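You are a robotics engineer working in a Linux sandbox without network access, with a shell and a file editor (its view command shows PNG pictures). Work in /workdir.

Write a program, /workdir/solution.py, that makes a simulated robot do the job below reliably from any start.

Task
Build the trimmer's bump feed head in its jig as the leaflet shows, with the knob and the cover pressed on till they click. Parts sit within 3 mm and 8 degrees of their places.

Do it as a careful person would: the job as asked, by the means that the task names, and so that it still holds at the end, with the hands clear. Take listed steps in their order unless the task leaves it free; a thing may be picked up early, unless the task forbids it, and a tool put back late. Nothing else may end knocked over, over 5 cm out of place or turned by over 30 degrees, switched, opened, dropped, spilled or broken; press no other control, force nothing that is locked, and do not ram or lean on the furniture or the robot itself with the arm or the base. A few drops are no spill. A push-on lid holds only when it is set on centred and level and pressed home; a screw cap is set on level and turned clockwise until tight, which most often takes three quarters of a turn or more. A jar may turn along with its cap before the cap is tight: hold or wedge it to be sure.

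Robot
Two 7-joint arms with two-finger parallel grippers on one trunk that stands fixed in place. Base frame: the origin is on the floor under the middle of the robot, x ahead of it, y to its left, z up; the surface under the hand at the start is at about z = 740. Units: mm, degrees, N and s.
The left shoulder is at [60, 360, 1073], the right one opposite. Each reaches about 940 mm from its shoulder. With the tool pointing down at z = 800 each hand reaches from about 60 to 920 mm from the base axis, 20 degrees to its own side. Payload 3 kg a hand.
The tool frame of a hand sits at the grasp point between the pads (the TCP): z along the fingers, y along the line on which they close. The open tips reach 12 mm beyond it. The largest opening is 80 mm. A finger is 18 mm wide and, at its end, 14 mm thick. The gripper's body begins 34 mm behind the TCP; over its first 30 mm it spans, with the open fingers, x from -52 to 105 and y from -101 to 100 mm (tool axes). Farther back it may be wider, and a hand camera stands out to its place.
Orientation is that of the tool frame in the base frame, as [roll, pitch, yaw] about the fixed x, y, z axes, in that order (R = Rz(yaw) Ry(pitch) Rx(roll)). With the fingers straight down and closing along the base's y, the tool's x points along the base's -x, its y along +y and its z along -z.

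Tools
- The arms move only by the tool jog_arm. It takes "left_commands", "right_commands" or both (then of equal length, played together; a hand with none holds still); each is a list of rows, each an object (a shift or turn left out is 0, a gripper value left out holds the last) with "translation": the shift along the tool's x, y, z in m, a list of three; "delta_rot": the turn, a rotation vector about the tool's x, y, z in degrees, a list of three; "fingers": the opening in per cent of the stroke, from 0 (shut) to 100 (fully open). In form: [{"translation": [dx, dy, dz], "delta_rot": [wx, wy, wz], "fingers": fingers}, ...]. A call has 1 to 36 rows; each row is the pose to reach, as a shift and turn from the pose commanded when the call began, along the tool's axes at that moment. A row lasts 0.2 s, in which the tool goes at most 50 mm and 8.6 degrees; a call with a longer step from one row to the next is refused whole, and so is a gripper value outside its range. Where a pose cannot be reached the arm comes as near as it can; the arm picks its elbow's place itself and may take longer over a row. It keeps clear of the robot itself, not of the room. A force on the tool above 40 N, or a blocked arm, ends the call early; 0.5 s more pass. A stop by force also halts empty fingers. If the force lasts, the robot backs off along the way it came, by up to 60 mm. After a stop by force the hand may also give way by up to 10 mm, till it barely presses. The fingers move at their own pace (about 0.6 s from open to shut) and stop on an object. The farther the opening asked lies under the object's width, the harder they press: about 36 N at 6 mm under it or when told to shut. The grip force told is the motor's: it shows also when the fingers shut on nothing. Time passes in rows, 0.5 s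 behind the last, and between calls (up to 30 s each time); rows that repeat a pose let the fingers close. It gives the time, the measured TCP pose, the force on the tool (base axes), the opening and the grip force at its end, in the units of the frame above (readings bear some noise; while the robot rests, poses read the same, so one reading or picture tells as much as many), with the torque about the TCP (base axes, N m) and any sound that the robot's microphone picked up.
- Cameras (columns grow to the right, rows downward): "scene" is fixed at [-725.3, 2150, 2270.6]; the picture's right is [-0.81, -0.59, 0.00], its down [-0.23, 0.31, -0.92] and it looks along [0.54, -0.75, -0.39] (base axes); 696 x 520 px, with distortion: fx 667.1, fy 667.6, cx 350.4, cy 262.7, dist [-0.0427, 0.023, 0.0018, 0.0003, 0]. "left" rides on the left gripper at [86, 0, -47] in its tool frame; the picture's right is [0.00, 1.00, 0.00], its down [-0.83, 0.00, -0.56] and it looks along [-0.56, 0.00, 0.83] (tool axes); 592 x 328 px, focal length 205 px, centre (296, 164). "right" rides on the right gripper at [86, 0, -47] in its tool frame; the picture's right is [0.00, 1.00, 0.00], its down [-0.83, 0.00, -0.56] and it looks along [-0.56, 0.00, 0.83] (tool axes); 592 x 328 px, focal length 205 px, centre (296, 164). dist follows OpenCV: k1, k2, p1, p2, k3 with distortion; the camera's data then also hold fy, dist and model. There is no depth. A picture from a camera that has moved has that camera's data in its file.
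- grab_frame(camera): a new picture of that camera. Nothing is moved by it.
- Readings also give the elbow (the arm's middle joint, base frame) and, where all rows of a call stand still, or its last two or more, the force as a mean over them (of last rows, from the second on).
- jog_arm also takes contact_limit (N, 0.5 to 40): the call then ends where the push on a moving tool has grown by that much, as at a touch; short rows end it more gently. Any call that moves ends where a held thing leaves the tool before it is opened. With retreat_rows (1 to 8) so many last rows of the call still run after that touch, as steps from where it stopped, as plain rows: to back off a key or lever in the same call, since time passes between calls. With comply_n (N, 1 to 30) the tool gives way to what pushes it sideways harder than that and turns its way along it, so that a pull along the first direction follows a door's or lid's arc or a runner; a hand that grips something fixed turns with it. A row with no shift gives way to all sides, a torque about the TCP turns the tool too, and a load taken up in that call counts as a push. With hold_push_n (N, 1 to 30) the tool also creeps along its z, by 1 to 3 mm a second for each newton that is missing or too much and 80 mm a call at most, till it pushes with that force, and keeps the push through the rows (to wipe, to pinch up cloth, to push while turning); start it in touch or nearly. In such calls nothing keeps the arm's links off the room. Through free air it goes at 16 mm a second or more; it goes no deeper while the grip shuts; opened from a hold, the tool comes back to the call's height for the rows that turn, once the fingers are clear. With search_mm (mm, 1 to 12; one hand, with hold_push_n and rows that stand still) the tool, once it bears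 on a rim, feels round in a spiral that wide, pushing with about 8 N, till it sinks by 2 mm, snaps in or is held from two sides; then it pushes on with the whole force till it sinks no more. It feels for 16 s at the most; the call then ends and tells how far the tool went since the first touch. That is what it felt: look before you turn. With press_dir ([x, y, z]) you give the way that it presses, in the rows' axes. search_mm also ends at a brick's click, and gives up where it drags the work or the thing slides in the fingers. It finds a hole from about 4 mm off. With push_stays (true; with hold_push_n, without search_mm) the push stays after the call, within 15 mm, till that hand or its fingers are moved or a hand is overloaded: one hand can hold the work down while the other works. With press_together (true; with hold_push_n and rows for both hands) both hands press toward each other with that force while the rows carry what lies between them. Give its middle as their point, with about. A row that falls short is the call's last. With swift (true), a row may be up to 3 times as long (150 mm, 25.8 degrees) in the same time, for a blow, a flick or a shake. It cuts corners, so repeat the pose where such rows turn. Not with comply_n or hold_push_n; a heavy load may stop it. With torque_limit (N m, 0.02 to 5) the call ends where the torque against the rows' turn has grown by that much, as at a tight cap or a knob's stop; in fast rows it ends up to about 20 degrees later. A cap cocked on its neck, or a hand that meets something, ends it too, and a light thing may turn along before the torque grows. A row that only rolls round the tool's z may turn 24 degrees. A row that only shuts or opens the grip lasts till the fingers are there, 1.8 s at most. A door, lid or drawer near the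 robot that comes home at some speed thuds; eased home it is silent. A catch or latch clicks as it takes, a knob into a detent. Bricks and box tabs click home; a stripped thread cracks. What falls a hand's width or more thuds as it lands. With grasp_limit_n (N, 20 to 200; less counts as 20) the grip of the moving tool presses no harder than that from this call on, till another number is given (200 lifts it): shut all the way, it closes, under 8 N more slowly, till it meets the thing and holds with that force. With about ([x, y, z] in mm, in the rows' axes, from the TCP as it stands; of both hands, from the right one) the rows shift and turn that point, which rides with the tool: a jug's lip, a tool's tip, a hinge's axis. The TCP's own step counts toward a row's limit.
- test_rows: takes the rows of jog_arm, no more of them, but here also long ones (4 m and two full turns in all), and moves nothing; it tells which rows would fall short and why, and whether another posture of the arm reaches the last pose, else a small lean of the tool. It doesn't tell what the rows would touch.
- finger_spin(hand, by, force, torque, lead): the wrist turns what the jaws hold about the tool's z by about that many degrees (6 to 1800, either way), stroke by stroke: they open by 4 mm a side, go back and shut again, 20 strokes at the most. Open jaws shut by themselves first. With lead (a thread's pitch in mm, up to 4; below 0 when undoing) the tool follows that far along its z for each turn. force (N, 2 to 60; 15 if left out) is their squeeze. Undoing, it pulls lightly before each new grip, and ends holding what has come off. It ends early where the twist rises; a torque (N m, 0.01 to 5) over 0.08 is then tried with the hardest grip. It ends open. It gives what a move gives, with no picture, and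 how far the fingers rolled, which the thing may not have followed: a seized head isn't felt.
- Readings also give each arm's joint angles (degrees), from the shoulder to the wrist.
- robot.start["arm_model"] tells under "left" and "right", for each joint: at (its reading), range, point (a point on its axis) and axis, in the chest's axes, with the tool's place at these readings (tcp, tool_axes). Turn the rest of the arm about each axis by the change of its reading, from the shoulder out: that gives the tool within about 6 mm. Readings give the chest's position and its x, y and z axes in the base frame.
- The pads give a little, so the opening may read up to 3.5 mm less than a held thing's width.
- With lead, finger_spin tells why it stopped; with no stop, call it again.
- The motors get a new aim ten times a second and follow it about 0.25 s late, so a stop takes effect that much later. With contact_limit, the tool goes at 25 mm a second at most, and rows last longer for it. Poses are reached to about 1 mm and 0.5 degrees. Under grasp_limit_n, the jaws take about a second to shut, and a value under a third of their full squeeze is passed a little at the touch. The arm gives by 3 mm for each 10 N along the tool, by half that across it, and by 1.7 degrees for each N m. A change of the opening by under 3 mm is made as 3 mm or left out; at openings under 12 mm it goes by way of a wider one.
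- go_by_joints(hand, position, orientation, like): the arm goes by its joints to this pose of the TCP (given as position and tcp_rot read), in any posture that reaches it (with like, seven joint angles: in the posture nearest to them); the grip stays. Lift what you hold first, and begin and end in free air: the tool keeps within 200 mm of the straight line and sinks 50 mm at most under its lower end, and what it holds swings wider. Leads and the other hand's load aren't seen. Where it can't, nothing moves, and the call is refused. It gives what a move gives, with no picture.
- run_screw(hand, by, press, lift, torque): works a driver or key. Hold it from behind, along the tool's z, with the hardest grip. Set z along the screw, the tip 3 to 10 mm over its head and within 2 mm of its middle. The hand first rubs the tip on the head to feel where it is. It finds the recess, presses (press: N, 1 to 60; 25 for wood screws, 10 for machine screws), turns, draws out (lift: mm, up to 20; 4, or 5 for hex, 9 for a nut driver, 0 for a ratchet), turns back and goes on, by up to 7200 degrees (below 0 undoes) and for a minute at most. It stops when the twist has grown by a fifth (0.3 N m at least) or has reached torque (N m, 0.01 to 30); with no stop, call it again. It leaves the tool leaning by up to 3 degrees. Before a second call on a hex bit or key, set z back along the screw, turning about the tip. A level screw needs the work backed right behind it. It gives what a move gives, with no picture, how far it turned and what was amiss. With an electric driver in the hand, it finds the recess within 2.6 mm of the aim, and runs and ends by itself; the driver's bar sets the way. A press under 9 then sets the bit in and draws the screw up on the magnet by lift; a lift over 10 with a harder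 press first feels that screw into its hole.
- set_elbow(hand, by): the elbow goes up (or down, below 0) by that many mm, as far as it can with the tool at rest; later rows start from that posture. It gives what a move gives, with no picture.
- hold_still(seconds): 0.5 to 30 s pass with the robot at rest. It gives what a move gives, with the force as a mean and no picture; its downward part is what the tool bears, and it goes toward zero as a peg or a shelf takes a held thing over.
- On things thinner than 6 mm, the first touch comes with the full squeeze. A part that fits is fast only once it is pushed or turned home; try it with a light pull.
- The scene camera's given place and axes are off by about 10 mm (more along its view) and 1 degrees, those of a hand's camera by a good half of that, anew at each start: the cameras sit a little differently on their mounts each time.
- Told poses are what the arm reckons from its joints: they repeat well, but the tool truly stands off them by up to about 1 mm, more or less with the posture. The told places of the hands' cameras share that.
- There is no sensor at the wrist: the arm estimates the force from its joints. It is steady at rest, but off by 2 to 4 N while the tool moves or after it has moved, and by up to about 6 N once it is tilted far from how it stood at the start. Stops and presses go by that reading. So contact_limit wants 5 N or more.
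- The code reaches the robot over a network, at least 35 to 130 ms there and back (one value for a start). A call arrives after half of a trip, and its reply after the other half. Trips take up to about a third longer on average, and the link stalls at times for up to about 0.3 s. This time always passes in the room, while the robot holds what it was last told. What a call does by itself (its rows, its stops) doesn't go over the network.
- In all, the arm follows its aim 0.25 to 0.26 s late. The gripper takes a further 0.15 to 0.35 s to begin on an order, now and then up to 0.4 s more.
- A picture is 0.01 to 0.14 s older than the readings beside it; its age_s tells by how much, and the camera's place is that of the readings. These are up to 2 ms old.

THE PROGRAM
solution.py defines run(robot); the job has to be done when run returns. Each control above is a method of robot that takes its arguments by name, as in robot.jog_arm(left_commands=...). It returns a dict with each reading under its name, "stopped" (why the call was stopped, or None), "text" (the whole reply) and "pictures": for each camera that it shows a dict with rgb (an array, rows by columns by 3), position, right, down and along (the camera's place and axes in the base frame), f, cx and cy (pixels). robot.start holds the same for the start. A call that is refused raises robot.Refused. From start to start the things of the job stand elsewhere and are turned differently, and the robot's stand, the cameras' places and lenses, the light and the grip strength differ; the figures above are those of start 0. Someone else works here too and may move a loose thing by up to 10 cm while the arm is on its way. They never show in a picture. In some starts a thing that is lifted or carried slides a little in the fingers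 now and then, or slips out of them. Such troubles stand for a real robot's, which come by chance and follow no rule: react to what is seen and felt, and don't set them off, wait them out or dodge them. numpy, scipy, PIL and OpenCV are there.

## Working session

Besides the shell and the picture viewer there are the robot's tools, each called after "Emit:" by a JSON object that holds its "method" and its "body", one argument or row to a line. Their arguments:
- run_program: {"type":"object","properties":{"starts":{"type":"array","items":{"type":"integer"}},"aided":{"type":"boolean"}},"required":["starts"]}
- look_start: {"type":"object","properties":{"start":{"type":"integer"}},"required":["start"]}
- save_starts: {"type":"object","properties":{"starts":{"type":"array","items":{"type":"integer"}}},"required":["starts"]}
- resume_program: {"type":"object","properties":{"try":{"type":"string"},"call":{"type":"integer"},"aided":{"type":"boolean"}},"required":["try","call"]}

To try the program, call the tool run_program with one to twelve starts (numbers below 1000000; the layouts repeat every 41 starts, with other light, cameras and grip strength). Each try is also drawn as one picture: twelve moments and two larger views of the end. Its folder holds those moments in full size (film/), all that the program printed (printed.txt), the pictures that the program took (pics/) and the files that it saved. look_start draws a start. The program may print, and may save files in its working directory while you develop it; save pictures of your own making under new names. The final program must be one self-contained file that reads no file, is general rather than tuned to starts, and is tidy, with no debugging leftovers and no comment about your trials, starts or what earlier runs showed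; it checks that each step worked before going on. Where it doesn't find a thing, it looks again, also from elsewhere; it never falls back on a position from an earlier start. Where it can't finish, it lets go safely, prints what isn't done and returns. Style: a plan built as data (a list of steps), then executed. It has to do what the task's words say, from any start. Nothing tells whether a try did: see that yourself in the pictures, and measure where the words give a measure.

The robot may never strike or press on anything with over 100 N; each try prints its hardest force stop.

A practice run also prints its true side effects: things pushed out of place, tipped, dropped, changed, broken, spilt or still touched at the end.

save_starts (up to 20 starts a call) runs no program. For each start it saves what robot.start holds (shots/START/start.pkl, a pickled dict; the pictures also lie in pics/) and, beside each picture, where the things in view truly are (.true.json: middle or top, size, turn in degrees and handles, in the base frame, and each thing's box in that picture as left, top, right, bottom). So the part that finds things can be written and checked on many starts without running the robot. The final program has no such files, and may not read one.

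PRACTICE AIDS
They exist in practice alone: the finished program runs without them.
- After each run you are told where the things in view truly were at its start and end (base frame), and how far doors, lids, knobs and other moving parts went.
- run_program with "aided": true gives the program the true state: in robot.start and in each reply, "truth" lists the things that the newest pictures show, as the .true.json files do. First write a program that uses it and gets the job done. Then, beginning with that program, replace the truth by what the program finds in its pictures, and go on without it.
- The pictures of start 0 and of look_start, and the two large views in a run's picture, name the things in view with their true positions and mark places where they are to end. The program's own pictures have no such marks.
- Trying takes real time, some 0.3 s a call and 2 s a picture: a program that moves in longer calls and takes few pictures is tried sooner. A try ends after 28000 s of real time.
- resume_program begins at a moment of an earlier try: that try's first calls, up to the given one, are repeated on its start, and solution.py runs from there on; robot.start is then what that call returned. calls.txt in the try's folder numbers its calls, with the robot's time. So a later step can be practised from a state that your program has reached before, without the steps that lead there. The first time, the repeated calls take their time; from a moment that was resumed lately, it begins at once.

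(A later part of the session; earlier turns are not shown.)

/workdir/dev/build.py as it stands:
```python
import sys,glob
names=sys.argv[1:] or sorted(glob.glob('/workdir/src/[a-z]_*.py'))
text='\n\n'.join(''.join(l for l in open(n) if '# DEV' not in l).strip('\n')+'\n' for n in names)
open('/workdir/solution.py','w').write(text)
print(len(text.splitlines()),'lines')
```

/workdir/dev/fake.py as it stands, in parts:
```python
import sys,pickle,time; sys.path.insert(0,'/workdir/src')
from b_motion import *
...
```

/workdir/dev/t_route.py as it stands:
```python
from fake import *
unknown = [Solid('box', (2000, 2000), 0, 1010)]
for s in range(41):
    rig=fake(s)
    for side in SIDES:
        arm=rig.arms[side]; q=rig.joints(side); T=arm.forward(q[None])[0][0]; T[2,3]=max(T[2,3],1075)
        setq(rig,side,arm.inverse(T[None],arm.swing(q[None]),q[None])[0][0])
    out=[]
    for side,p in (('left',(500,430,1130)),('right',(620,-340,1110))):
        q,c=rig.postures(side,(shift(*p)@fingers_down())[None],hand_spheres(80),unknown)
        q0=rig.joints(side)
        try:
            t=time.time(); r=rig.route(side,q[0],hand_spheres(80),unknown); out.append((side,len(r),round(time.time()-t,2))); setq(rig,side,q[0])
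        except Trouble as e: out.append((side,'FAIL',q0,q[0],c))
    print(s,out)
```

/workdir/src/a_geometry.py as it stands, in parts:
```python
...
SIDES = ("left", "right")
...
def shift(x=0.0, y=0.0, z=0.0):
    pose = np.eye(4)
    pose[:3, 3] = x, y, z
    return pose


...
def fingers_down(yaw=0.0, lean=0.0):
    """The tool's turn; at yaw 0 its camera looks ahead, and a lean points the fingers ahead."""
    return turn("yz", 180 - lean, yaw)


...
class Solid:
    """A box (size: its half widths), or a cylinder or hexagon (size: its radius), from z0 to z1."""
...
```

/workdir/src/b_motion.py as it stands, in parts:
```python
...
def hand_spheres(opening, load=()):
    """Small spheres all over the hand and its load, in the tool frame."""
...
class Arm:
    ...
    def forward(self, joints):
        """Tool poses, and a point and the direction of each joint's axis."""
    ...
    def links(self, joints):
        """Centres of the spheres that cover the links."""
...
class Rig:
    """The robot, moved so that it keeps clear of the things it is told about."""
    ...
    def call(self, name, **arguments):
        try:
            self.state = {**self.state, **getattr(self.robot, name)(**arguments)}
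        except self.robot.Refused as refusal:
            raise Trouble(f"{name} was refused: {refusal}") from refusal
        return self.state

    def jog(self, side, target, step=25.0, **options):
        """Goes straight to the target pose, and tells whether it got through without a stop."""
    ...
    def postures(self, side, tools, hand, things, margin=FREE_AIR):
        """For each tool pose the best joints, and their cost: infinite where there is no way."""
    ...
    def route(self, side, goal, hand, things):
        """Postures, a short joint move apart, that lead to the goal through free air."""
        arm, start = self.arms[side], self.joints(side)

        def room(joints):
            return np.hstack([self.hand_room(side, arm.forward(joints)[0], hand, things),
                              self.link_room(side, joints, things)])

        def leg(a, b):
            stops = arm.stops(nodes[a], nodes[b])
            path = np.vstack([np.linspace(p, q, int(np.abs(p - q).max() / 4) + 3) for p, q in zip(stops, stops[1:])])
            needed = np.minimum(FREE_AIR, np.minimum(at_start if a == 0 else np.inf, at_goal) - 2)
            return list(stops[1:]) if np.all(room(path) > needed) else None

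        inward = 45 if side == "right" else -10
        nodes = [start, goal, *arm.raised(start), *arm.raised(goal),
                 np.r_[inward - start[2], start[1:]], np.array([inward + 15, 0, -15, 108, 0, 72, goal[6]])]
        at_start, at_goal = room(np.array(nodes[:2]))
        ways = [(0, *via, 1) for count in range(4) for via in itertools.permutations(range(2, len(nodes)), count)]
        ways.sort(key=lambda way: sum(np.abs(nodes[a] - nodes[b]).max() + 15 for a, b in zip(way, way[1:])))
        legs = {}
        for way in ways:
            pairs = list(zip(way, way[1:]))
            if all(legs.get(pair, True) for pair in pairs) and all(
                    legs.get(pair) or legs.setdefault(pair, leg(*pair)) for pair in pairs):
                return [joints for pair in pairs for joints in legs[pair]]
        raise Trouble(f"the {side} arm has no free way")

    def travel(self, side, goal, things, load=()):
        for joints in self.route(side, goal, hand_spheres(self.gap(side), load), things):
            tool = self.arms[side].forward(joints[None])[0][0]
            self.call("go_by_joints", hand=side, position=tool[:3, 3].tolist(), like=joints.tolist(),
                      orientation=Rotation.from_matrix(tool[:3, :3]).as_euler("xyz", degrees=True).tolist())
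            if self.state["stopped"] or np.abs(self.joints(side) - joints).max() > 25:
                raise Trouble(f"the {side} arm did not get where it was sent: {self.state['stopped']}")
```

```bash
cd /workdir; ls runs/015_start123 | head; du -sh runs/015_start123; cat > dev/data.py <<'EOF'
import sys,pickle,glob,time,os; sys.path.insert(0,'/workdir/src')
import numpy as np, cv2
np.set_printoptions(suppress=True,precision=1,linewidth=200)
def sets():
    d={}
    for f in sorted(glob.glob('/workdir/runs/*/data.pkl')):
        d[int(f.split('start')[1].split('/')[0])]=f
    return d
def load(s):
    log=pickle.load(open(sets()[s],'rb'))
    for e in log: e['pic']['rgb']=cv2.imdecode(e['pic']['rgb'],1)
    return log
def truths(log):
    out={}
    for e in log:
        for t in e['truth']:
            key=t['name'].split()[-1]
            if key=='eyelet':
                old=[k for k in out if 'eyelet' in k]
                d=[np.linalg.norm(np.subtract(out[k]['centre'],t['centre'])) for k in old]
                key=old[int(np.argmin(d))] if d and (min(d)<5 or len(old)==2) else key+str(len(old))
            out[key]=t
    return out
def sheet(images,cols,name,scale=1):
    h=max(i.shape[0] for i in images); w=max(i.shape[1] for i in images)
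    rows=(len(images)+cols-1)//cols
    S=np.zeros((rows*h,cols*w,3),np.uint8)
    for k,i in enumerate(images):
        if i.ndim==2: i=np.dstack([i]*3)
        S[k//cols*h:k//cols*h+i.shape[0],k%cols*w:k%cols*w+i.shape[1]]=i
    if scale!=1: S=cv2.resize(S,None,fx=scale,fy=scale,interpolation=cv2.INTER_AREA if scale<1 else cv2.INTER_CUBIC)
    cv2.imwrite(f'/workdir/pics/{name}.png',S[:,:,::-1])
EOF
cd dev; python3 -c "
from data import *
log=load(123); print([(e['tag'][:8],e['side'][0]) for e in log]); print(log[20]['truth'][0]); print({k:v for k,v in log[0]['pic'].items() if k!='rgb'})
sheet([e['pic']['rgb'] for e in log[:18]],3,'a')
"
```

```text
calls.txt
data.pkl
film
film.png
pics
printed.txt
solution.py
28M	runs/015_start123
[('over', 'r'), ('over', 'r'), ('over', 'l'), ('over', 'l'), ('survey', 'l'), ('survey', 'l'), ('survey', 'l'), ('housing', 'l'), ('housing', 'l'), ('housing', 'l'), ('housing', 'l'), ('survey', 'r'), ('survey', 'r'), ('survey', 'r'), ('housing', 'r'), ('housing', 'r'), ('housing', 'r'), ('housing', 'r'), ('bump kno', 'r'), ('bump kno', 'r'), ('bump kno', 'r'), ('trimmer ', 'r'), ('trimmer ', 'r'), ('trimmer ', 'r'), ('arbor bo', 'r'), ('arbor bo', 'r'), ('arbor bo', 'r'), ('line eye', 'r'), ('line eye', 'r'), ('line eye', 'r'), ('wound li', 'l'), ('wound li', 'l'), ('wound li', 'l'), ('line eye', 'l'), ('line eye', 'l'), ('line eye', 'l'), ('bump spr', 'l'), ('bump spr', 'l'), ('bump spr', 'l')]
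{'name': 'arbor bolt', 'centre': [630.0, -133.0, 770.0], 'size': [13.0, 15.0, 32.0], 'yaw': -96.0, 'tilt': 0, 'foot_top_z': [754.0, 786.0]}
{'position': array([ 549.4, -149.5, 1158.7]), 'right': array([0., 1., 0.]), 'down': array([ 0.9, -0. ,  0.3]), 'along': array([ 0.3,  0. , -0.9]), 'f': 205.3, 'cx': 296.0, 'cy': 164.0, 'age_s': 0.053}
```

View /workdir/pics/a.png

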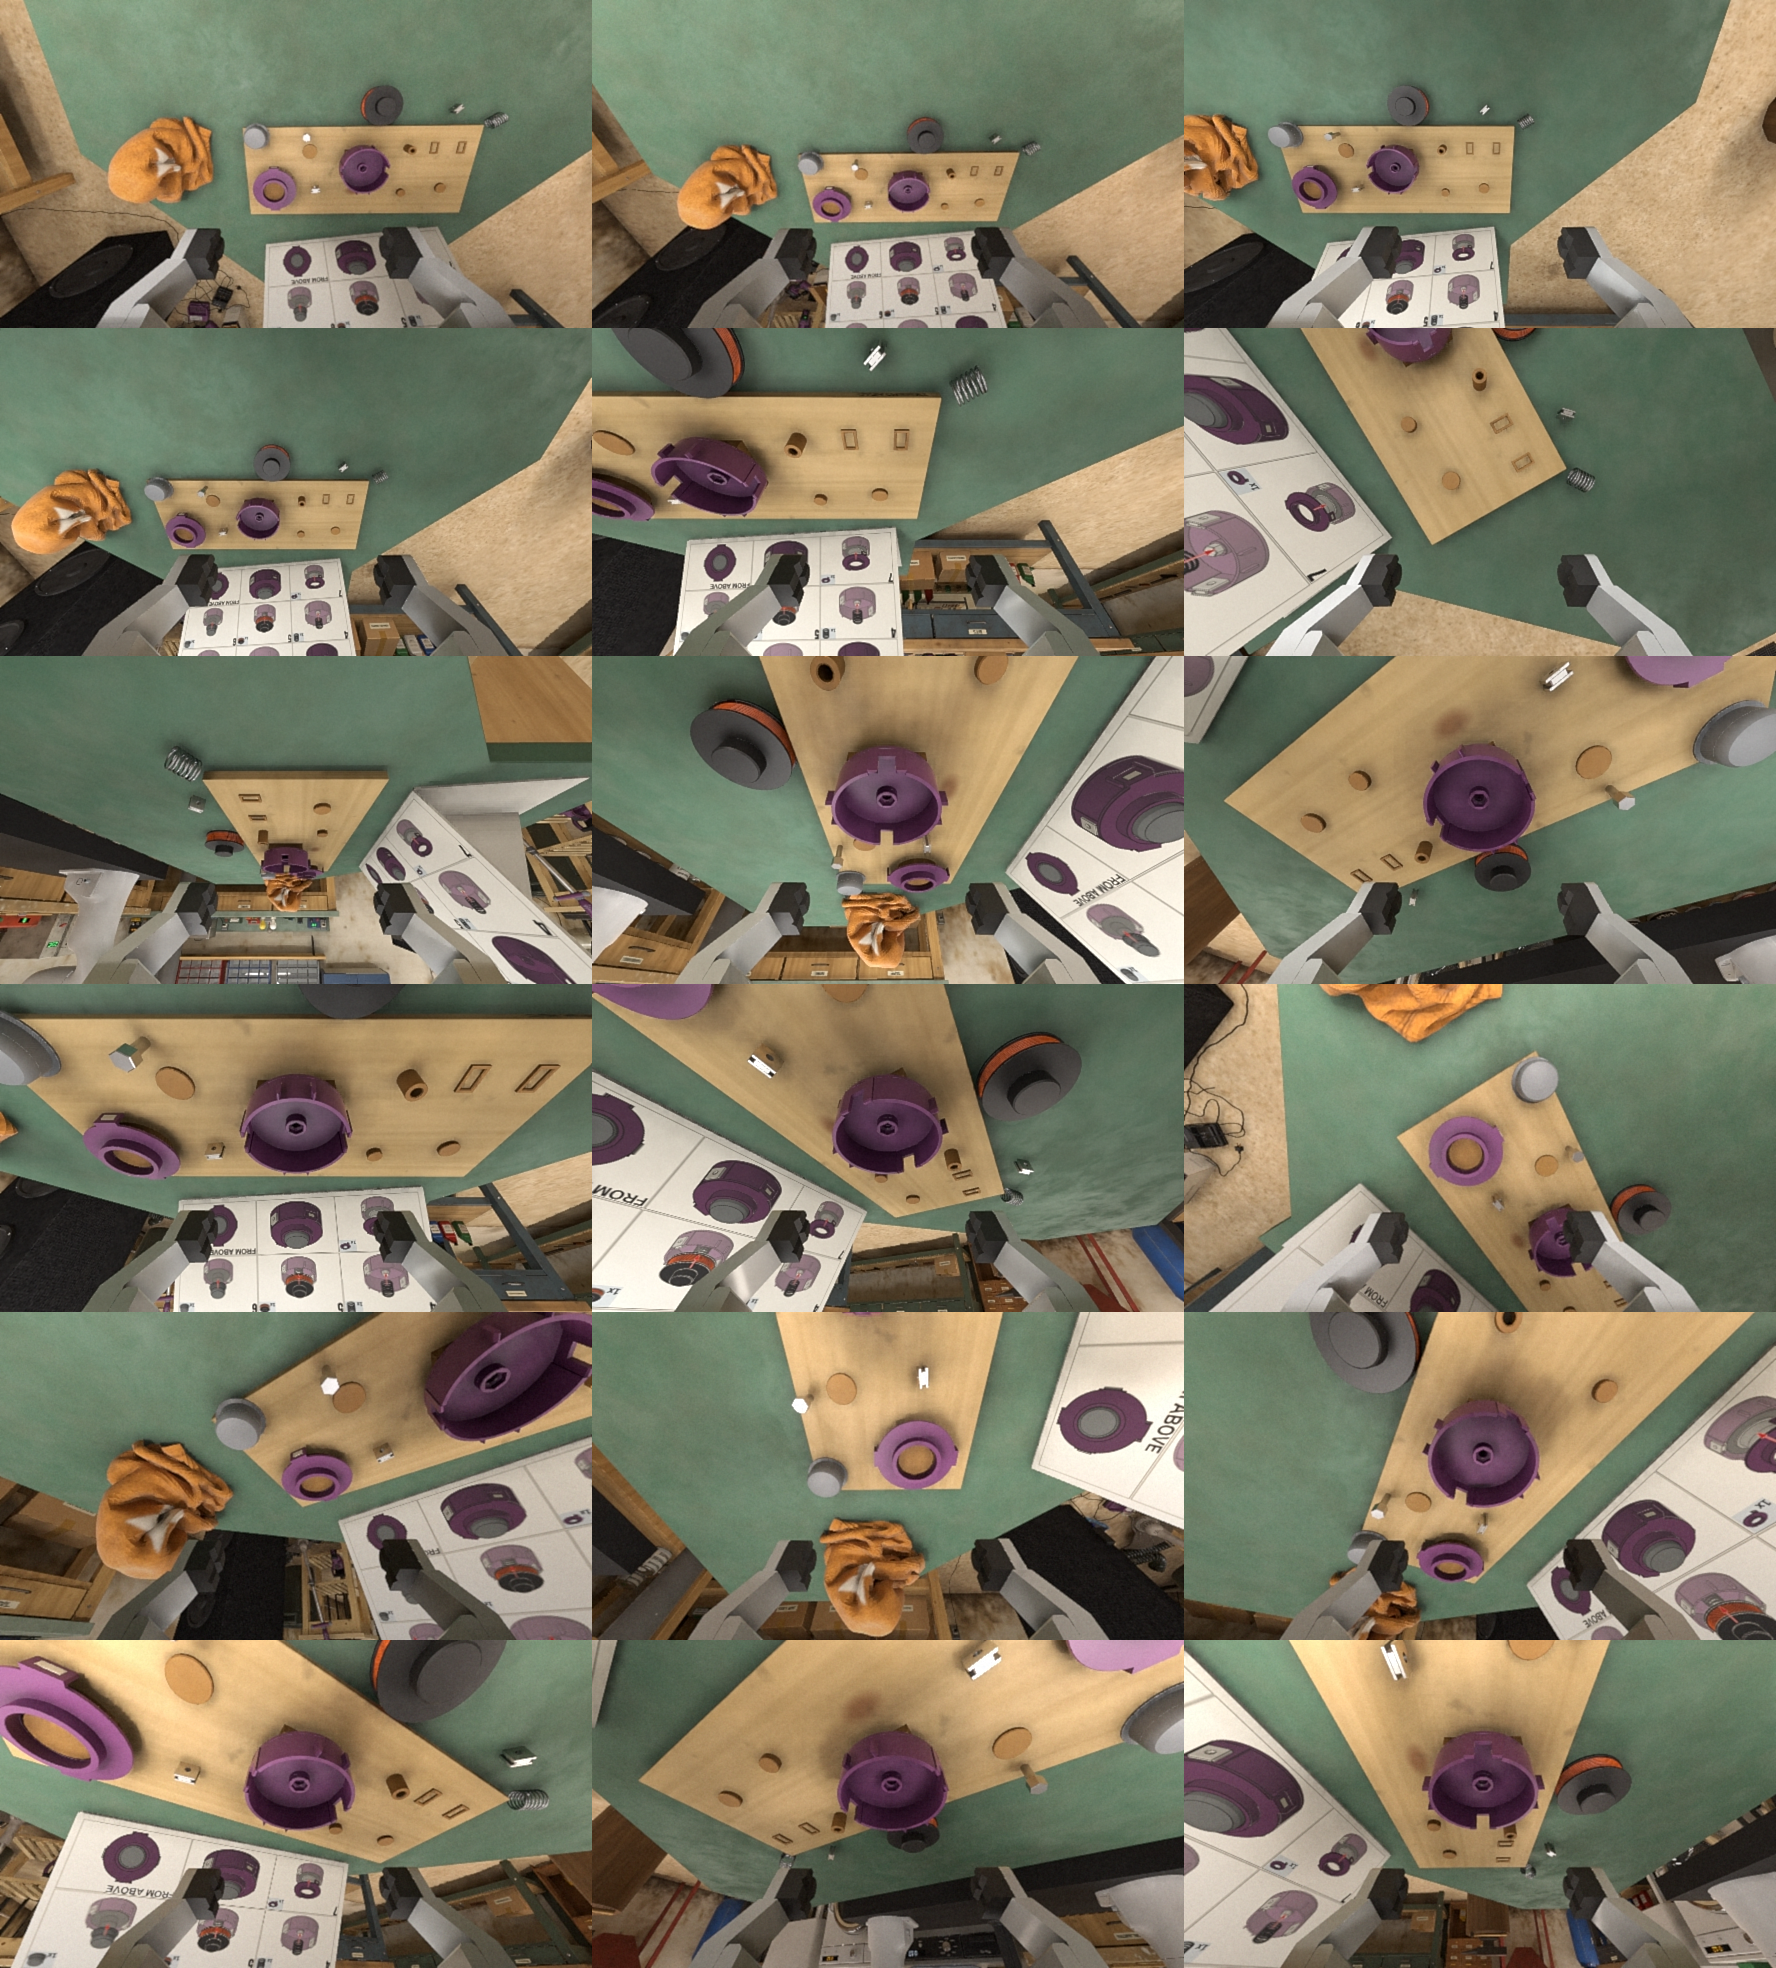

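Emit:
{"method": "run_program", "body": {
  "starts": [124,125,128,130,131,132,133,134,135,138,141,142],
  "aided": true
}}

```text
start 124: the program crashed; ended at 6 s after 4 calls; force stops 0; side effects: none; picture: runs/016_start124/film.png
truly, at the start (base frame, mm): arbor bolt middle [647.0, 53.0, 746.0], turned 178.0 degrees; line eyelet middle [773.0, -74.0, 763.0], turned -125.0 degrees; line eyelet middle [765.0, 137.0, 763.0], turned 90.0 degrees; bump spring middle [628.0, -30.0, 753.0], turned 173.0 degrees; wound line spool middle [813.0, 286.0, 768.0], turned -111.0 degrees; bump knob middle [689.0, -108.0, 767.0], turned 78.0 degrees; trimmer head cover middle [795.0, -150.0, 769.0], turned -90.0 degrees; trimmer head housing middle [745.0, 30.0, 776.0], turned -90.0 degrees; trimmer head kit board middle [765.0, 30.0, 758.0], turned -90.0 degrees; orange t-shirt middle [734.0, -372.0, 777.0], its own corners (two of the hem, then the upper outer ends) [[663.0, -371.0, 741.0], [733.0, -358.0, 742.0], [786.0, -461.0, 741.0], [685.0, -298.0, 742.0]], the middle of its top edge [823.0, -383.0, 745.0], 18% lying open
truly, at the end (base frame, mm): arbor bolt middle [647.0, 53.0, 746.0], turned 178.0 degrees; line eyelet middle [773.0, -74.0, 763.0], turned -125.0 degrees; line eyelet middle [765.0, 137.0, 763.0], turned 90.0 degrees; bump spring middle [628.0, -30.0, 753.0], turned 173.0 degrees; wound line spool middle [813.0, 286.0, 768.0], turned -111.0 degrees; bump knob middle [689.0, -108.0, 767.0], turned 78.0 degrees; trimmer head cover middle [795.0, -150.0, 769.0], turned -90.0 degrees
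Traceback (most recent call last):
  File "solution.py", line 548, in run
    park(side, unknown)
    ~~~~^^^^^^^^^^^^^^^
  File "solution.py", line 533, in park
    if np.linalg.norm(rig.tool(side)[:3, 3] - spots[b]) > 5: go(side, q[b], things)
                                                             ~~^^^^^^^^^^^^^^^^^^^^
  File "solution.py", line 526, in go
    rig.travel(side, q, things)
    ~~~~~~~~~~^^^^^^^^^^^^^^^^^
  File "solution.py", line 391, in travel
    raise Trouble(f"the {side} arm did not get where it was sent: {self.state['stopped']}")
<run_path>.Trouble: the right arm did not get where it was sent: None

start 125: the program ran to its end; ended at 164 s after 112 calls; force stops 0; side effects: none; picture: runs/016_start125/film.png
truly, at the start (base frame, mm): arbor bolt middle [802.0, -120.0, 770.0], turned -169.0 degrees; line eyelet middle [655.0, -38.0, 749.0], turned -80.0 degrees; line eyelet middle [738.0, 155.0, 763.0], turned 71.0 degrees; bump spring middle [894.0, 126.0, 752.0], turned 94.0 degrees; wound line spool middle [634.0, 151.0, 766.0], turned 6.0 degrees; bump knob middle [643.0, -167.0, 761.0], turned -40.0 degrees; trimmer head cover middle [795.0, -200.0, 769.0], turned -90.0 degrees; trimmer head housing middle [745.0, -20.0, 776.0], turned -90.0 degrees; trimmer head kit board middle [765.0, -20.0, 758.0], turned -90.0 degrees; orange t-shirt middle [734.0, -422.0, 777.0], its own corners (two of the hem, then the upper outer ends) [[662.0, -421.0, 741.0], [733.0, -408.0, 742.0], [786.0, -511.0, 741.0], [685.0, -348.0, 742.0]], the middle of its top edge [823.0, -433.0, 745.0], 18% lying open
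truly, at the end (base frame, mm): arbor bolt middle [802.0, -120.0, 770.0], turned -169.0 degrees; line eyelet middle [655.0, -38.0, 749.0], turned -80.0 degrees; line eyelet middle [738.0, 155.0, 763.0], turned 71.0 degrees; bump spring middle [894.0, 126.0, 752.0], turned 94.0 degrees; wound line spool middle [634.0, 151.0, 766.0], turned 6.0 degrees; bump knob middle [583.0, -222.0, 753.0], turned -175.0 degrees; trimmer head cover middle [795.0, -200.0, 769.0], turned -90.0 degrees; trimmer head housing middle [745.0, -20.0, 776.0], turned -90.0 degrees; trimmer head kit board middle [765.0, -20.0, 758.0], turned -90.0 degrees; bump feed head leaflet middle [1017.0, -14.0, 873.0], turned -86.0 degrees; orange t-shirt middle [734.0, -422.0, 777.0], its own corners (two of the hem, then the upper outer ends) [[662.0, -421.0, 741.0], [733.0, -408.0, 742.0], [786.0, -511.0, 741.0], [685.0, -348.0, 742.0]], the middle of its top edge [823.0, -433.0, 745.0], 18% lying open
FEW VIEWS bump spring [894.0, 126.0, 752.0] 0

start 128: the program ran to its end; ended at 181 s after 115 calls; force stops 0; side effects: none; picture: runs/016_start128/film.png
truly, at the start (base frame, mm): arbor bolt middle [691.0, -203.0, 770.0], turned -38.0 degrees; line eyelet middle [542.0, -158.0, 744.0], turned 150.0 degrees; line eyelet middle [576.0, 137.0, 763.0], turned 46.0 degrees; bump spring middle [804.0, 64.0, 752.0], turned -99.0 degrees; wound line spool middle [745.0, 186.0, 768.0], turned 7.0 degrees; bump knob middle [526.0, 15.0, 753.0], turned 84.0 degrees; trimmer head cover middle [715.0, -325.0, 755.0], turned -89.0 degrees; orange t-shirt middle [634.0, -472.0, 777.0], its own corners (two of the hem, then the upper outer ends) [[563.0, -471.0, 741.0], [633.0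, -458.0, 742.0], [686.0, -561.0, 741.0], [585.0, -397.0, 742.0]], the middle of its top edge [723.0, -483.0, 745.0], 18% lying open; trimmer head housing middle [645.0, -70.0, 776.0], turned -90.0 degrees; trimmer head kit board middle [665.0, -70.0, 758.0], turned -90.0 degrees
truly, at the end (base frame, mm): arbor bolt middle [691.0, -203.0, 770.0], turned -38.0 degrees; line eyelet middle [542.0, -158.0, 744.0], turned 150.0 degrees; line eyelet middle [576.0, 137.0, 763.0], turned 46.0 degrees; bump spring middle [804.0, 64.0, 752.0], turned -99.0 degrees; wound line spool middle [745.0, 186.0, 768.0], turned 7.0 degrees; bump knob middle [526.0, 15.0, 753.0], turned 84.0 degrees; trimmer head cover middle [715.0, -325.0, 755.0], turned -89.0 degrees; trimmer head housing middle [645.0, -70.0, 776.0], turned -90.0 degrees; trimmer head kit board middle [665.0, -70.0, 758.0], turned -90.0 degrees; bump feed head leaflet middle [933.0, -67.0, 873.0], turned -85.0 degrees; orange t-shirt middle [634.0, -472.0, 777.0], its own corners (two of the hem, then the upper outer ends) [[563.0, -471.0, 741.0], [633.0, -458.0, 742.0], [686.0, -561.0, 741.0], [585.0, -397.0, 742.0]], the middle of its top edge [723.0, -483.0, 745.0], 18% lying open
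go left [   9.   86.   75.   44. -104.   94.  112.] dev [ 1. -3. -6.  0.  6. -2.  1.] 154.8

start 130: the program crashed; ended at 9 s after 5 calls; force stops 0; side effects: none; picture: runs/016_start130/film.png
truly, at the start (base frame, mm): arbor bolt middle [780.0, -170.0, 770.0], turned -132.0 degrees; line eyelet middle [861.0, -127.0, 763.0], turned -121.0 degrees; line eyelet middle [623.0, -169.0, 749.0], turned -112.0 degrees; bump spring middle [618.0, -124.0, 753.0], turned -156.0 degrees; wound line spool middle [841.0, 187.0, 768.0], turned -5.0 degrees; bump knob middle [833.0, -298.0, 767.0], turned -85.0 degrees; trimmer head cover middle [720.0, -269.0, 763.0], turned 6.0 degrees; orange t-shirt middle [734.0, -472.0, 777.0], its own corners (two of the hem, then the upper outer ends) [[662.0, -471.0, 741.0], [733.0, -458.0, 742.0], [786.0, -561.0, 741.0], [685.0, -398.0, 742.0]], the middle of its top edge [823.0, -483.0, 745.0], 18% lying open; trimmer head housing middle [745.0, -70.0, 776.0], turned -90.0 degrees; trimmer head kit board middle [765.0, -70.0, 758.0], turned -90.0 degrees
truly, at the end (base frame, mm): arbor bolt middle [780.0, -170.0, 770.0], turned -132.0 degrees; line eyelet middle [861.0, -127.0, 763.0], turned -121.0 degrees; line eyelet middle [623.0, -169.0, 749.0], turned -112.0 degrees; bump spring middle [618.0, -124.0, 753.0], turned -156.0 degrees; wound line spool middle [841.0, 187.0, 768.0], turned -5.0 degrees; bump knob middle [833.0, -298.0, 767.0], turned -85.0 degrees; trimmer head cover middle [720.0, -269.0, 763.0], turned 6.0 degrees
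Traceback (most recent call last):
  File "solution.py", line 548, in run
    park(side, unknown)
    ~~~~^^^^^^^^^^^^^^^
  File "solution.py", line 533, in park
    if np.linalg.norm(rig.tool(side)[:3, 3] - spots[b]) > 5: go(side, q[b], things)
                                                             ~~^^^^^^^^^^^^^^^^^^^^
  File "solution.py", line 526, in go
    rig.travel(side, q, things)
    ~~~~~~~~~~^^^^^^^^^^^^^^^^^
  File "solution.py", line 391, in travel
    raise Trouble(f"the {side} arm did not get where it was sent: {self.state['stopped']}")
<run_path>.Trouble: the right arm did not get where it was sent: None

start 131: the program ran to its end; ended at 174 s after 120 calls; force stops 0; side effects: none; picture: runs/016_start131/film.png
truly, at the start (base frame, mm): arbor bolt middle [582.0, -159.0, 760.0], turned -134.0 degrees; line eyelet middle [552.0, 30.0, 749.0], turned -88.0 degrees; line eyelet middle [571.0, -52.0, 763.0], turned -132.0 degrees; bump spring middle [512.0, 140.0, 753.0], turned -35.0 degrees; wound line spool middle [690.0, 183.0, 769.0], turned -43.0 degrees; bump knob middle [753.0, -132.0, 767.0], turned -84.0 degrees; trimmer head cover middle [573.0, -247.0, 760.0], turned 94.0 degrees; trimmer head housing middle [645.0, -70.0, 776.0], turned -90.0 degrees; orange t-shirt middle [634.0, -472.0, 777.0], its own corners (two of the hem, then the upper outer ends) [[563.0, -471.0, 741.0], [633.0, -458.0, 742.0], [686.0, -561.0, 741.0], [585.0, -397.0, 742.0]], the middle of its top edge [723.0, -483.0, 745.0], 18% lying open; trimmer head kit board middle [665.0, -70.0, 758.0], turned -90.0 degrees
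truly, at the end (base frame, mm): arbor bolt middle [582.0, -159.0, 760.0], turned -134.0 degrees; line eyelet middle [552.0, 30.0, 749.0], turned -88.0 degrees; line eyelet middle [571.0, -52.0, 763.0], turned -132.0 degrees; bump spring middle [512.0, 140.0, 753.0], turned -35.0 degrees; wound line spool middle [690.0, 183.0, 769.0], turned -43.0 degrees; bump knob middle [753.0, -132.0, 767.0], turned -84.0 degrees; trimmer head cover middle [573.0, -247.0, 760.0], turned 94.0 degrees; trimmer head housing middle [645.0, -70.0, 776.0], turned -90.0 degrees; trimmer head kit board middle [665.0, -70.0, 758.0], turned -90.0 degrees; bump feed head leaflet middle [905.0, -49.0, 873.0], turned -90.0 degrees; orange t-shirt middle [634.0, -472.0, 777.0], its own corners (two of the hem, then the upper outer ends) [[563.0, -471.0, 741.0], [633.0, -458.0, 742.0], [686.0, -561.0, 741.0], [585.0, -397.0, 742.0]], the middle of its top edge [723.0, -483.0, 745.0], 18% lying open

start 132: the program ran to its end; ended at 178 s after 110 calls; force stops 0; side effects: none; picture: runs/016_start132/film.png
truly, at the start (base frame, mm): arbor bolt middle [687.0, -183.0, 770.0], turned 176.0 degrees; line eyelet middle [801.0, 66.0, 749.0], turned 90.0 degrees; line eyelet middle [674.0, 10.0, 763.0], turned 47.0 degrees; bump spring middle [746.0, -237.0, 767.0], turned -13.0 degrees; wound line spool middle [534.0, 168.0, 766.0], turned 112.0 degrees; bump knob middle [546.0, 13.0, 762.0], turned 179.0 degrees; trimmer head cover middle [627.0, -301.0, 760.0], turned -39.0 degrees; orange t-shirt middle [634.0, -472.0, 777.0], its own corners (two of the hem, then the upper outer ends) [[562.0, -471.0, 741.0], [633.0, -458.0, 742.0], [686.0, -561.0, 741.0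], [585.0, -398.0, 742.0]], the middle of its top edge [723.0, -483.0, 745.0], 18% lying open
truly, at the end (base frame, mm): arbor bolt middle [687.0, -183.0, 770.0], turned 176.0 degrees; line eyelet middle [801.0, 66.0, 749.0], turned 90.0 degrees; line eyelet middle [674.0, 10.0, 763.0], turned 47.0 degrees; bump spring middle [746.0, -237.0, 767.0], turned -13.0 degrees; wound line spool middle [476.0, 239.0, 758.0], turned 126.0 degrees; bump knob middle [546.0, 13.0, 762.0], turned 179.0 degrees; trimmer head cover middle [627.0, -301.0, 760.0], turned -39.0 degrees; trimmer head housing middle [645.0, -70.0, 776.0], turned -90.0 degrees; trimmer head kit board middle [665.0, -70.0, 758.0], turned -90.0 degrees; orange t-shirt middle [634.0, -472.0, 777.0], its own corners (two of the hem, then the upper outer ends) [[562.0, -471.0, 741.0], [633.0, -458.0, 742.0], [686.0, -561.0, 741.0], [585.0, -398.0, 742.0]], the middle of its top edge [723.0, -483.0, 745.0], 18% lying open; bump feed head leaflet middle [911.0, -57.0, 873.0], turned -88.0 degrees
FEW VIEWS line eyelet0 [801.0, 66.0, 749.0] 1

start 133: the program ran to its end; ended at 183 s after 124 calls; force stops 0; side effects: none; picture: runs/016_start133/film.png
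truly, at the start (base frame, mm): arbor bolt middle [644.0, -204.0, 746.0], turned -177.0 degrees; line eyelet middle [753.0, 51.0, 763.0], turned -109.0 degrees; line eyelet middle [643.0, 43.0, 744.0], turned -146.0 degrees; bump spring middle [838.0, -271.0, 767.0], turned -2.0 degrees; wound line spool middle [803.0, 160.0, 772.0], turned -127.0 degrees; bump knob middle [633.0, -24.0, 753.0], turned -80.0 degrees; trimmer head cover middle [756.0, -321.0, 754.0], turned 90.0 degrees; trimmer head housing middle [745.0, -70.0, 776.0], turned -90.0 degrees; trimmer head kit board middle [765.0, -70.0, 758.0], turned -90.0 degrees; orange t-shirt middle [734.0, -472.0, 777.0], its own corners (two of the hem, then the upper outer ends) [[662.0, -471.0, 741.0], [733.0, -458.0, 742.0], [786.0, -561.0, 741.0], [685.0, -398.0, 742.0]], the middle of its top edge [823.0, -483.0, 745.0], 18% lying open
truly, at the end (base frame, mm): arbor bolt middle [644.0, -204.0, 746.0], turned -177.0 degrees; line eyelet middle [753.0, 51.0, 763.0], turned -109.0 degrees; line eyelet middle [643.0, 43.0, 744.0], turned -146.0 degrees; bump spring middle [838.0, -271.0, 767.0], turned -2.0 degrees; wound line spool middle [803.0, 160.0, 772.0], turned -127.0 degrees; bump knob middle [633.0, -24.0, 753.0], turned -80.0 degrees; trimmer head cover middle [756.0, -321.0, 754.0], turned 90.0 degrees; trimmer head housing middle [745.0, -70.0, 776.0], turned -90.0 degrees; trimmer head kit board middle [765.0, -70.0, 758.0], turned -90.0 degrees; bump feed head leaflet middle [1008.0, -56.0, 873.0], turned -86.0 degrees; orange t-shirt middle [734.0, -472.0, 777.0], its own corners (two of the hem, then the upper outer ends) [[662.0, -471.0, 741.0], [733.0, -458.0, 742.0], [786.0, -561.0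, 741.0], [685.0, -398.0, 742.0]], the middle of its top edge [823.0, -483.0, 745.0], 18% lying open
go right [  33.   70.  -46.   60.   47.   67. -129.] dev [-2. -3.  6.  1. -6. -2.  2.] 115.8

start 134: the program crashed; ended at 8 s after 5 calls; force stops 0; side effects: none; picture: runs/016_start134/film.png
truly, at the start (base frame, mm): arbor bolt middle [641.0, -178.0, 770.0], turned -62.0 degrees; line eyelet middle [841.0, 92.0, 744.0], turned -92.0 degrees; line eyelet middle [691.0, 88.0, 763.0], turned 167.0 degrees; bump spring middle [653.0, 213.0, 752.0], turned -9.0 degrees; wound line spool middle [750.0, 110.0, 772.0], turned -90.0 degrees; bump knob middle [596.0, 36.0, 761.0], turned -27.0 degrees; trimmer head cover middle [775.0, -188.0, 763.0], turned -74.0 degrees; orange t-shirt middle [684.0, -472.0, 777.0], its own corners (two of the hem, then the upper outer ends) [[612.0, -471.0, 741.0], [683.0, -458.0, 742.0], [736.0, -561.0, 741.0], [635.0, -398.0, 742.0]], the middle of its top edge [773.0, -483.0, 745.0], 18% lying open; trimmer head housing middle [695.0, -70.0, 776.0], turned -90.0 degrees; trimmer head kit board middle [715.0, -70.0, 758.0], turned -90.0 degrees
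truly, at the end (base frame, mm): arbor bolt middle [641.0, -178.0, 770.0], turned -62.0 degrees; line eyelet middle [841.0, 92.0, 744.0], turned -92.0 degrees; line eyelet middle [691.0, 88.0, 763.0], turned 167.0 degrees; bump spring middle [653.0, 213.0, 752.0], turned -9.0 degrees; wound line spool middle [750.0, 110.0, 772.0], turned -90.0 degrees; bump knob middle [596.0, 36.0, 761.0], turned -27.0 degrees; trimmer head cover middle [775.0, -188.0, 763.0], turned -74.0 degrees
Traceback (most recent call last):
  File "solution.py", line 548, in run
    park(side, unknown)
    ~~~~^^^^^^^^^^^^^^^
  File "solution.py", line 533, in park
    if np.linalg.norm(rig.tool(side)[:3, 3] - spots[b]) > 5: go(side, q[b], things)
                                                             ~~^^^^^^^^^^^^^^^^^^^^
  File "solution.py", line 526, in go
    rig.travel(side, q, things)
    ~~~~~~~~~~^^^^^^^^^^^^^^^^^
  File "solution.py", line 391, in travel
    raise Trouble(f"the {side} arm did not get where it was sent: {self.state['stopped']}")
<run_path>.Trouble: the right arm did not get where it was sent: None

start 135: the program ran to its end; ended at 180 s after 116 calls; force stops 0; side effects: none; picture: runs/016_start135/film.png
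truly, at the start (base frame, mm): arbor bolt middle [703.0, -190.0, 770.0], turned -37.0 degrees; line eyelet middle [641.0, 42.0, 763.0], turned 37.0 degrees; line eyelet middle [763.0, 158.0, 763.0], turned 10.0 degrees; bump spring middle [521.0, 106.0, 753.0], turned 165.0 degrees; wound line spool middle [700.0, 110.0, 772.0], turned -90.0 degrees; bump knob middle [551.0, -29.0, 763.0], turned 9.0 degrees; trimmer head cover middle [617.0, -247.0, 768.0], turned 170.0 degrees; orange t-shirt middle [634.0, -472.0, 777.0], its own corners (two of the hem, then the upper outer ends) [[562.0, -471.0, 741.0], [633.0, -458.0, 742.0], [686.0, -561.0, 741.0], [585.0, -398.0, 742.0]], the middle of its top edge [723.0, -483.0, 745.0], 18% lying open; trimmer head housing middle [645.0, -70.0, 776.0], turned -90.0 degrees; trimmer head kit board middle [665.0, -70.0, 758.0], turned -90.0 degrees
truly, at the end (base frame, mm): arbor bolt middle [703.0, -190.0, 770.0], turned -37.0 degrees; line eyelet middle [641.0, 42.0, 763.0], turned 37.0 degrees; line eyelet middle [763.0, 158.0, 763.0], turned 10.0 degrees; bump spring middle [521.0, 106.0, 753.0], turned 165.0 degrees; wound line spool middle [700.0, 110.0, 772.0], turned -90.0 degrees; bump knob middle [504.0, 3.0, 753.0], turned 12.0 degrees; trimmer head cover middle [617.0, -247.0, 768.0], turned 170.0 degrees; bump feed head leaflet middle [892.0, -50.0, 873.0], turned -93.0 degrees; trimmer head housing middle [645.0, -70.0, 776.0], turned -90.0 degrees; trimmer head kit board middle [665.0, -70.0, 758.0], turned -90.0 degrees; orange t-shirt middle [634.0, -472.0, 777.0], its own corners (two of the hem, then the upper outer ends) [[562.0, -471.0, 741.0], [633.0, -458.0, 742.0], [686.0, -561.0, 741.0],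 [585.0, -398.0, 742.0]], the middle of its top edge [723.0, -483.0, 745.0], 18% lying open

start 138: the program ran to its end; ended at 161 s after 109 calls; force stops 0; side effects: none; picture: runs/016_start138/film.png
truly, at the start (base frame, mm): arbor bolt middle [615.0, 147.0, 756.0], turned 150.0 degrees; line eyelet middle [616.0, 210.0, 749.0], turned 121.0 degrees; line eyelet middle [651.0, -70.0, 749.0], turned 62.0 degrees; bump spring middle [902.0, 92.0, 752.0], turned 89.0 degrees; wound line spool middle [800.0, 160.0, 772.0], turned -90.0 degrees; bump knob middle [646.0, 18.0, 761.0], turned -88.0 degrees; trimmer head cover middle [795.0, -200.0, 769.0], turned -90.0 degrees; orange t-shirt middle [734.0, -422.0, 777.0], its own corners (two of the hem, then the upper outer ends) [[662.0, -421.0, 741.0], [733.0, -408.0, 742.0], [786.0, -511.0, 741.0], [685.0, -348.0, 742.0]], the middle of its top edge [823.0, -433.0, 745.0], 18% lying open; trimmer head housing middle [745.0, -20.0, 776.0], turned -90.0 degrees; trimmer head kit board middle [765.0, -20.0, 758.0], turned -90.0 degrees
truly, at the end (base frame, mm): arbor bolt middle [615.0, 147.0, 756.0], turned 150.0 degrees; line eyelet middle [616.0, 210.0, 749.0], turned 121.0 degrees; line eyelet middle [651.0, -70.0, 749.0], turned 62.0 degrees; bump spring middle [902.0, 92.0, 752.0], turned 89.0 degrees; wound line spool middle [800.0, 160.0, 772.0], turned -90.0 degrees; bump knob middle [646.0, 18.0, 761.0], turned -88.0 degrees; trimmer head cover middle [795.0, -200.0, 769.0], turned -90.0 degrees; trimmer head housing middle [745.0, -20.0, 776.0], turned -90.0 degrees; trimmer head kit board middle [765.0, -20.0, 758.0], turned -90.0 degrees; orange t-shirt middle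 [734.0, -422.0, 777.0], its own corners (two of the hem, then the upper outer ends) [[662.0, -421.0, 741.0], [733.0, -408.0, 742.0], [786.0, -511.0, 741.0], [685.0, -348.0, 742.0]], the middle of its top edge [823.0, -433.0, 745.0], 18% lying open; bump feed head leaflet middle [1009.0, -7.0, 873.0], turned -91.0 degrees
FEW VIEWS bump spring [902.0, 92.0, 752.0] 0

start 141: the program ran to its end; ended at 191 s after 125 calls; force stops 0; side effects: none; picture: runs/016_start141/film.png
truly, at the start (base frame, mm): arbor bolt middle [660.0, -74.0, 756.0], turned 37.0 degrees; line eyelet middle [881.0, -68.0, 749.0], turned 94.0 degrees; line eyelet middle [713.0, 245.0, 744.0], turned -122.0 degrees; bump spring middle [839.0, 111.0, 767.0], turned 149.0 degrees; wound line spool middle [770.0, 201.0, 772.0], turned -179.0 degrees; bump knob middle [628.0, 24.0, 753.0], turned 89.0 degrees; trimmer head cover middle [714.0, -180.0, 767.0], turned -152.0 degrees; trimmer head housing middle [745.0, -20.0, 776.0], turned -90.0 degrees; orange t-shirt middle [734.0, -422.0, 777.0], its own corners (two of the hem, then the upper outer ends) [[662.0, -421.0, 741.0], [733.0, -408.0, 742.0], [786.0, -511.0, 741.0], [685.0, -348.0, 742.0]], the middle of its top edge [823.0, -433.0, 745.0], 18% lying open; trimmer head kit board middle [765.0, -20.0, 758.0], turned -90.0 degrees
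truly, at the end (base frame, mm): arbor bolt middle [660.0, -74.0, 756.0], turned 37.0 degrees; line eyelet middle [881.0, -68.0, 749.0], turned 94.0 degrees; line eyelet middle [713.0, 245.0, 744.0], turned -122.0 degrees; bump spring middle [826.0, 29.0, 767.0], turned 156.0 degrees; wound line spool middle [770.0, 201.0, 772.0], turned -179.0 degrees; bump knob middle [628.0, 24.0, 753.0], turned 89.0 degrees; trimmer head cover middle [714.0, -180.0, 767.0], turned -152.0 degrees; trimmer head housing middle [745.0, -20.0, 776.0], turned -90.0 degrees; trimmer head kit board middle [765.0, -20.0, 758.0], turned -90.0 degrees; orange t-shirt middle [734.0, -422.0, 777.0], its own corners (two of the hem, then the upper outer ends) [[662.0, -421.0, 741.0], [733.0, -408.0, 742.0], [786.0, -511.0, 741.0], [685.0, -348.0, 742.0]], the middle of its top edge [823.0, -433.0, 745.0], 18% lying open; bump feed head leaflet middle [990.0, -10.0, 873.0], turned -90.0 degrees

start 142: the program ran to its end; ended at 176 s after 119 calls; force stops 0; side effects: none; picture: runs/016_start142/film.png
truly, at the start (base frame, mm): arbor bolt middle [836.0, 73.0, 770.0], turned 116.0 degrees; line eyelet middle [691.0, -70.0, 744.0], turned -86.0 degrees; line eyelet middle [695.0, 41.0, 744.0], turned 68.0 degrees; bump spring middle [823.0, 151.0, 767.0], turned 108.0 degrees; wound line spool middle [670.0, 110.0, 758.0], turned -153.0 degrees; bump knob middle [729.0, -209.0, 767.0], turned -132.0 degrees; trimmer head cover middle [845.0, -250.0, 769.0], turned -90.0 degrees; trimmer head housing middle [795.0, -70.0, 776.0], turned -90.0 degrees
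truly, at the end (base frame, mm): arbor bolt middle [836.0, 73.0, 770.0], turned 116.0 degrees; line eyelet middle [691.0, -70.0, 744.0], turned -86.0 degrees; line eyelet middle [695.0, 41.0, 744.0], turned 68.0 degrees; bump spring middle [823.0, 151.0, 767.0], turned 108.0 degrees; wound line spool middle [670.0, 110.0, 758.0], turned -153.0 degrees; bump knob middle [729.0, -209.0, 767.0], turned -132.0 degrees; trimmer head cover middle [845.0, -250.0, 769.0], turned -90.0 degrees; trimmer head housing middle [795.0, -70.0, 776.0], turned -90.0 degrees; trimmer head kit board middle [815.0, -70.0, 758.0], turned -90.0 degrees; bump feed head leaflet middle [1047.0, -58.0, 873.0], turned -94.0 degrees; orange t-shirt middle [784.0, -472.0, 777.0], its own corners (two of the hem, then the upper outer ends) [[712.0, -471.0, 741.0], [783.0, -458.0, 742.0], [836.0, -561.0, 741.0], [735.0, -398.0, 742.0]], the middle of its top edge [873.0, -483.0, 745.0], 18% lying open
```

```bash
cd /workdir; for s in 124 130 134; do cat runs/016_start$s/calls.txt | cut -c1-420; done; ls runs/016_start124
```

```text
1 0.9 s jog_arm
2 1.7 s jog_arm
3 3.7 s go_by_joints
4 5.9 s go_by_joints
1 1.0 s jog_arm
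2 2.1 s jog_arm
3 4.5 s go_by_joints
4 6.9 s go_by_joints
5 8.9 s go_by_joints
1 1.3 s jog_arm
2 2.3 s jog_arm
3 4.2 s go_by_joints
4 6.0 s go_by_joints
5 8.1 s go_by_joints
calls.txt
data.pkl
film
film.png
pics
printed.txt
solution.py
```

```bash
cd /workdir; cat > dev/t_first.py <<'EOF'
from c_vision import *  # DEV
def run(robot):
    np.set_printoptions(suppress=True,precision=0,linewidth=200)
    rig=Rig(robot); unknown=[Solid('box',(2000,2000),0,1010)]
    for side in SIDES:
        rig.jog(side, shift(z=max(1075 - rig.tool(side)[2, 3], 0)) @ rig.tool(side))
    for side,p in (('left',(500,430,1130)),('right',(620,-340,1110))):
        q,c=rig.postures(side,(shift(*p)@fingers_down())[None],hand_spheres(80),unknown)
        print(side,rig.joints(side))
        for joints in rig.route(side,q[0],hand_spheres(80),unknown):
            tool = rig.arms[side].forward(joints[None])[0][0]
            r=rig.call("go_by_joints", hand=side, position=tool[:3, 3].tolist(), like=joints.tolist(),
                      orientation=Rotation.from_matrix(tool[:3, :3]).as_euler("xyz", degrees=True).tolist())
            print(joints, rig.joints(side), rig.arms[side].forward(joints[None])[1][0,3], r[side+'_elbow'])
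            if np.abs(joints-rig.joints(side)).max()>25: print(r['text'][-300:]); break
EOF
python3 dev/build.py src/a_geometry.py src/b_motion.py src/c_vision.py dev/t_first.py
```

```text
502 lines
```

Emit:
{"method": "run_program", "body": {
  "starts": [124,130],
  "aided": true
}}

```text
start 124: the program ran to its end; ended at 6 s after 4 calls; force stops 0; side effects: none; picture: runs/017_start124/film.png
truly, at the start (base frame, mm): arbor bolt middle [647.0, 53.0, 746.0], turned 178.0 degrees; line eyelet middle [773.0, -74.0, 763.0], turned -125.0 degrees; line eyelet middle [765.0, 137.0, 763.0], turned 90.0 degrees; bump spring middle [628.0, -30.0, 753.0], turned 173.0 degrees; wound line spool middle [813.0, 286.0, 768.0], turned -111.0 degrees; bump knob middle [689.0, -108.0, 767.0], turned 78.0 degrees; trimmer head cover middle [795.0, -150.0, 769.0], turned -90.0 degrees; trimmer head housing middle [745.0, 30.0, 776.0], turned -90.0 degrees; trimmer head kit board middle [765.0, 30.0, 758.0], turned -90.0 degrees; orange t-shirt middle [734.0, -372.0, 777.0], its own corners (two of the hem, then the upper outer ends) [[663.0, -371.0, 741.0], [733.0, -358.0, 742.0], [786.0, -461.0, 741.0], [685.0, -298.0, 742.0]], the middle of its top edge [823.0, -383.0, 745.0], 18% lying open
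truly, at the end (base frame, mm): arbor bolt middle [647.0, 53.0, 746.0], turned 178.0 degrees; line eyelet middle [773.0, -74.0, 763.0], turned -125.0 degrees; line eyelet middle [765.0, 137.0, 763.0], turned 90.0 degrees; bump spring middle [628.0, -30.0, 753.0], turned 173.0 degrees; wound line spool middle [813.0, 286.0, 768.0], turned -111.0 degrees; bump knob middle [689.0, -108.0, 767.0], turned 78.0 degrees; trimmer head cover middle [795.0, -150.0, 769.0], turned -90.0 degrees
left [  6. -24.   7. 143.   3.  61.  11.]
[ -9. -20.  -0. 131.  -0.  69.  -9.] [ -9. -20.  -0. 131.   0.  69.  -9.] [  30.  355. 1398.] [30.0, 356.1, 1398.0]
right [ 22.  -1.   4. 119.   0.  62.  26.]
[ 60.   0. -15. 108.   0.  72. -23.] [ 31.   0.  14. 108.  -0.  72. -23.] [ 118. -302. 1389.] [118.0, -301.9, 1389.1]
que: [0.05, 0.23, -0.05]
right_finger_gap: 80.0
right_finger_force: 0.1
right_joint angles: [31.3, 0.0, 13.8, 108.1, -0.4, 72.0, -23.1]
right_elbow: [118.0, -301.9, 1389.1]
chest position: [-0.1, 0.1, 1073.0]
chest axes: [[1.0, 0.0, 0.0], [0.0, 1.0, 0.0], [0.0, 0.0, 1.0]]
head pan, tilt: [7.3, 44.0]

start 130: the program ran to its end; ended at 8 s after 5 calls; force stops 0; side effects: none; picture: runs/017_start130/film.png
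truly, at the start (base frame, mm): arbor bolt middle [780.0, -170.0, 770.0], turned -132.0 degrees; line eyelet middle [861.0, -127.0, 763.0], turned -121.0 degrees; line eyelet middle [623.0, -169.0, 749.0], turned -112.0 degrees; bump spring middle [618.0, -124.0, 753.0], turned -156.0 degrees; wound line spool middle [841.0, 187.0, 768.0], turned -5.0 degrees; bump knob middle [833.0, -298.0, 767.0], turned -85.0 degrees; trimmer head cover middle [720.0, -269.0, 763.0], turned 6.0 degrees; orange t-shirt middle [734.0, -472.0, 777.0], its own corners (two of the hem, then the upper outer ends) [[662.0, -471.0, 741.0], [733.0, -458.0, 742.0], [786.0, -561.0, 741.0], [685.0, -398.0, 742.0]], the middle of its top edge [823.0, -483.0, 745.0], 18% lying open; trimmer head housing middle [745.0, -70.0, 776.0], turned -90.0 degrees; trimmer head kit board middle [765.0, -70.0, 758.0], turned -90.0 degrees
truly, at the end (base frame, mm): arbor bolt middle [780.0, -170.0, 770.0], turned -132.0 degrees; line eyelet middle [861.0, -127.0, 763.0], turned -121.0 degrees; line eyelet middle [623.0, -169.0, 749.0], turned -112.0 degrees; bump spring middle [618.0, -124.0, 753.0], turned -156.0 degrees; wound line spool middle [841.0, 187.0, 768.0], turned -5.0 degrees; bump knob middle [833.0, -298.0, 767.0], turned -85.0 degrees; trimmer head cover middle [720.0, -269.0, 763.0], turned 6.0 degrees
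left [ 24.  -7.   5. 126.   1.  61.  28.]
[ -9. -20.  -0. 131.  -0.  69.  -9.] [ -9. -20.   0. 131.   0.  69.  -9.] [  30.  355. 1398.] [29.0, 354.9, 1398.1]
right [  5.  -4.   1. 122.   0.  61.   6.]
[ 33.  -2.  -7. 115.   0.  67.  -9.] [ 15.  -2.  10. 115.   1.  67.  -9.] [ 126. -330. 1392.] [124.9, -327.1, 1390.9]
[ 60.   0. -15. 108.   0.  72. -23.] [ 25.  -0.  20. 108.  -0.  72. -23.] [ 118. -302. 1389.] [117.9, -302.0, 1389.0]
right_ft_torque: [0.17, -0.06, -0.08]
right_finger_gap: 80.0
right_finger_force: 0.0
right_joint angles: [24.9, -0.1, 20.2, 108.1, -0.1, 72.0, -23.2]
right_elbow: [117.9, -302.0, 1389.0]
chest position: [-0.2, 0.2, 1073.1]
chest axes: [[1.0, 0.0001, 0.0001], [-0.0001, 1.0, 0.0], [-0.0001, 0.0, 1.0]]
```

```bash
cd /workdir; python3 - <<'EOF'
p='src/b_motion.py'; s=open(p).read()
s=s.replace("np.array([inward + 15, 0, -15, 108, 0, 72, goal[6]])","np.array([inward + 25, 5, -25, 104, 0, 72, goal[6]])")
s=s.replace("""            if self.state["stopped"] or np.abs(self.joints(side) - joints).max() > 25:""","""            astray = np.ptp(self.arms[side].links(np.array([joints, self.joints(side)])), axis=0).max()
            if self.state["stopped"] or astray > 40:""")
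open(p,'w').write(s)
EOF
cd dev; python3 t_route.py | cut -c1-200 | grep -c FAIL; cd ..; python3 dev/build.py src/a_geometry.py src/b_motion.py src/c_vision.py dev/collect.py
```

```text
1
579 lines
```

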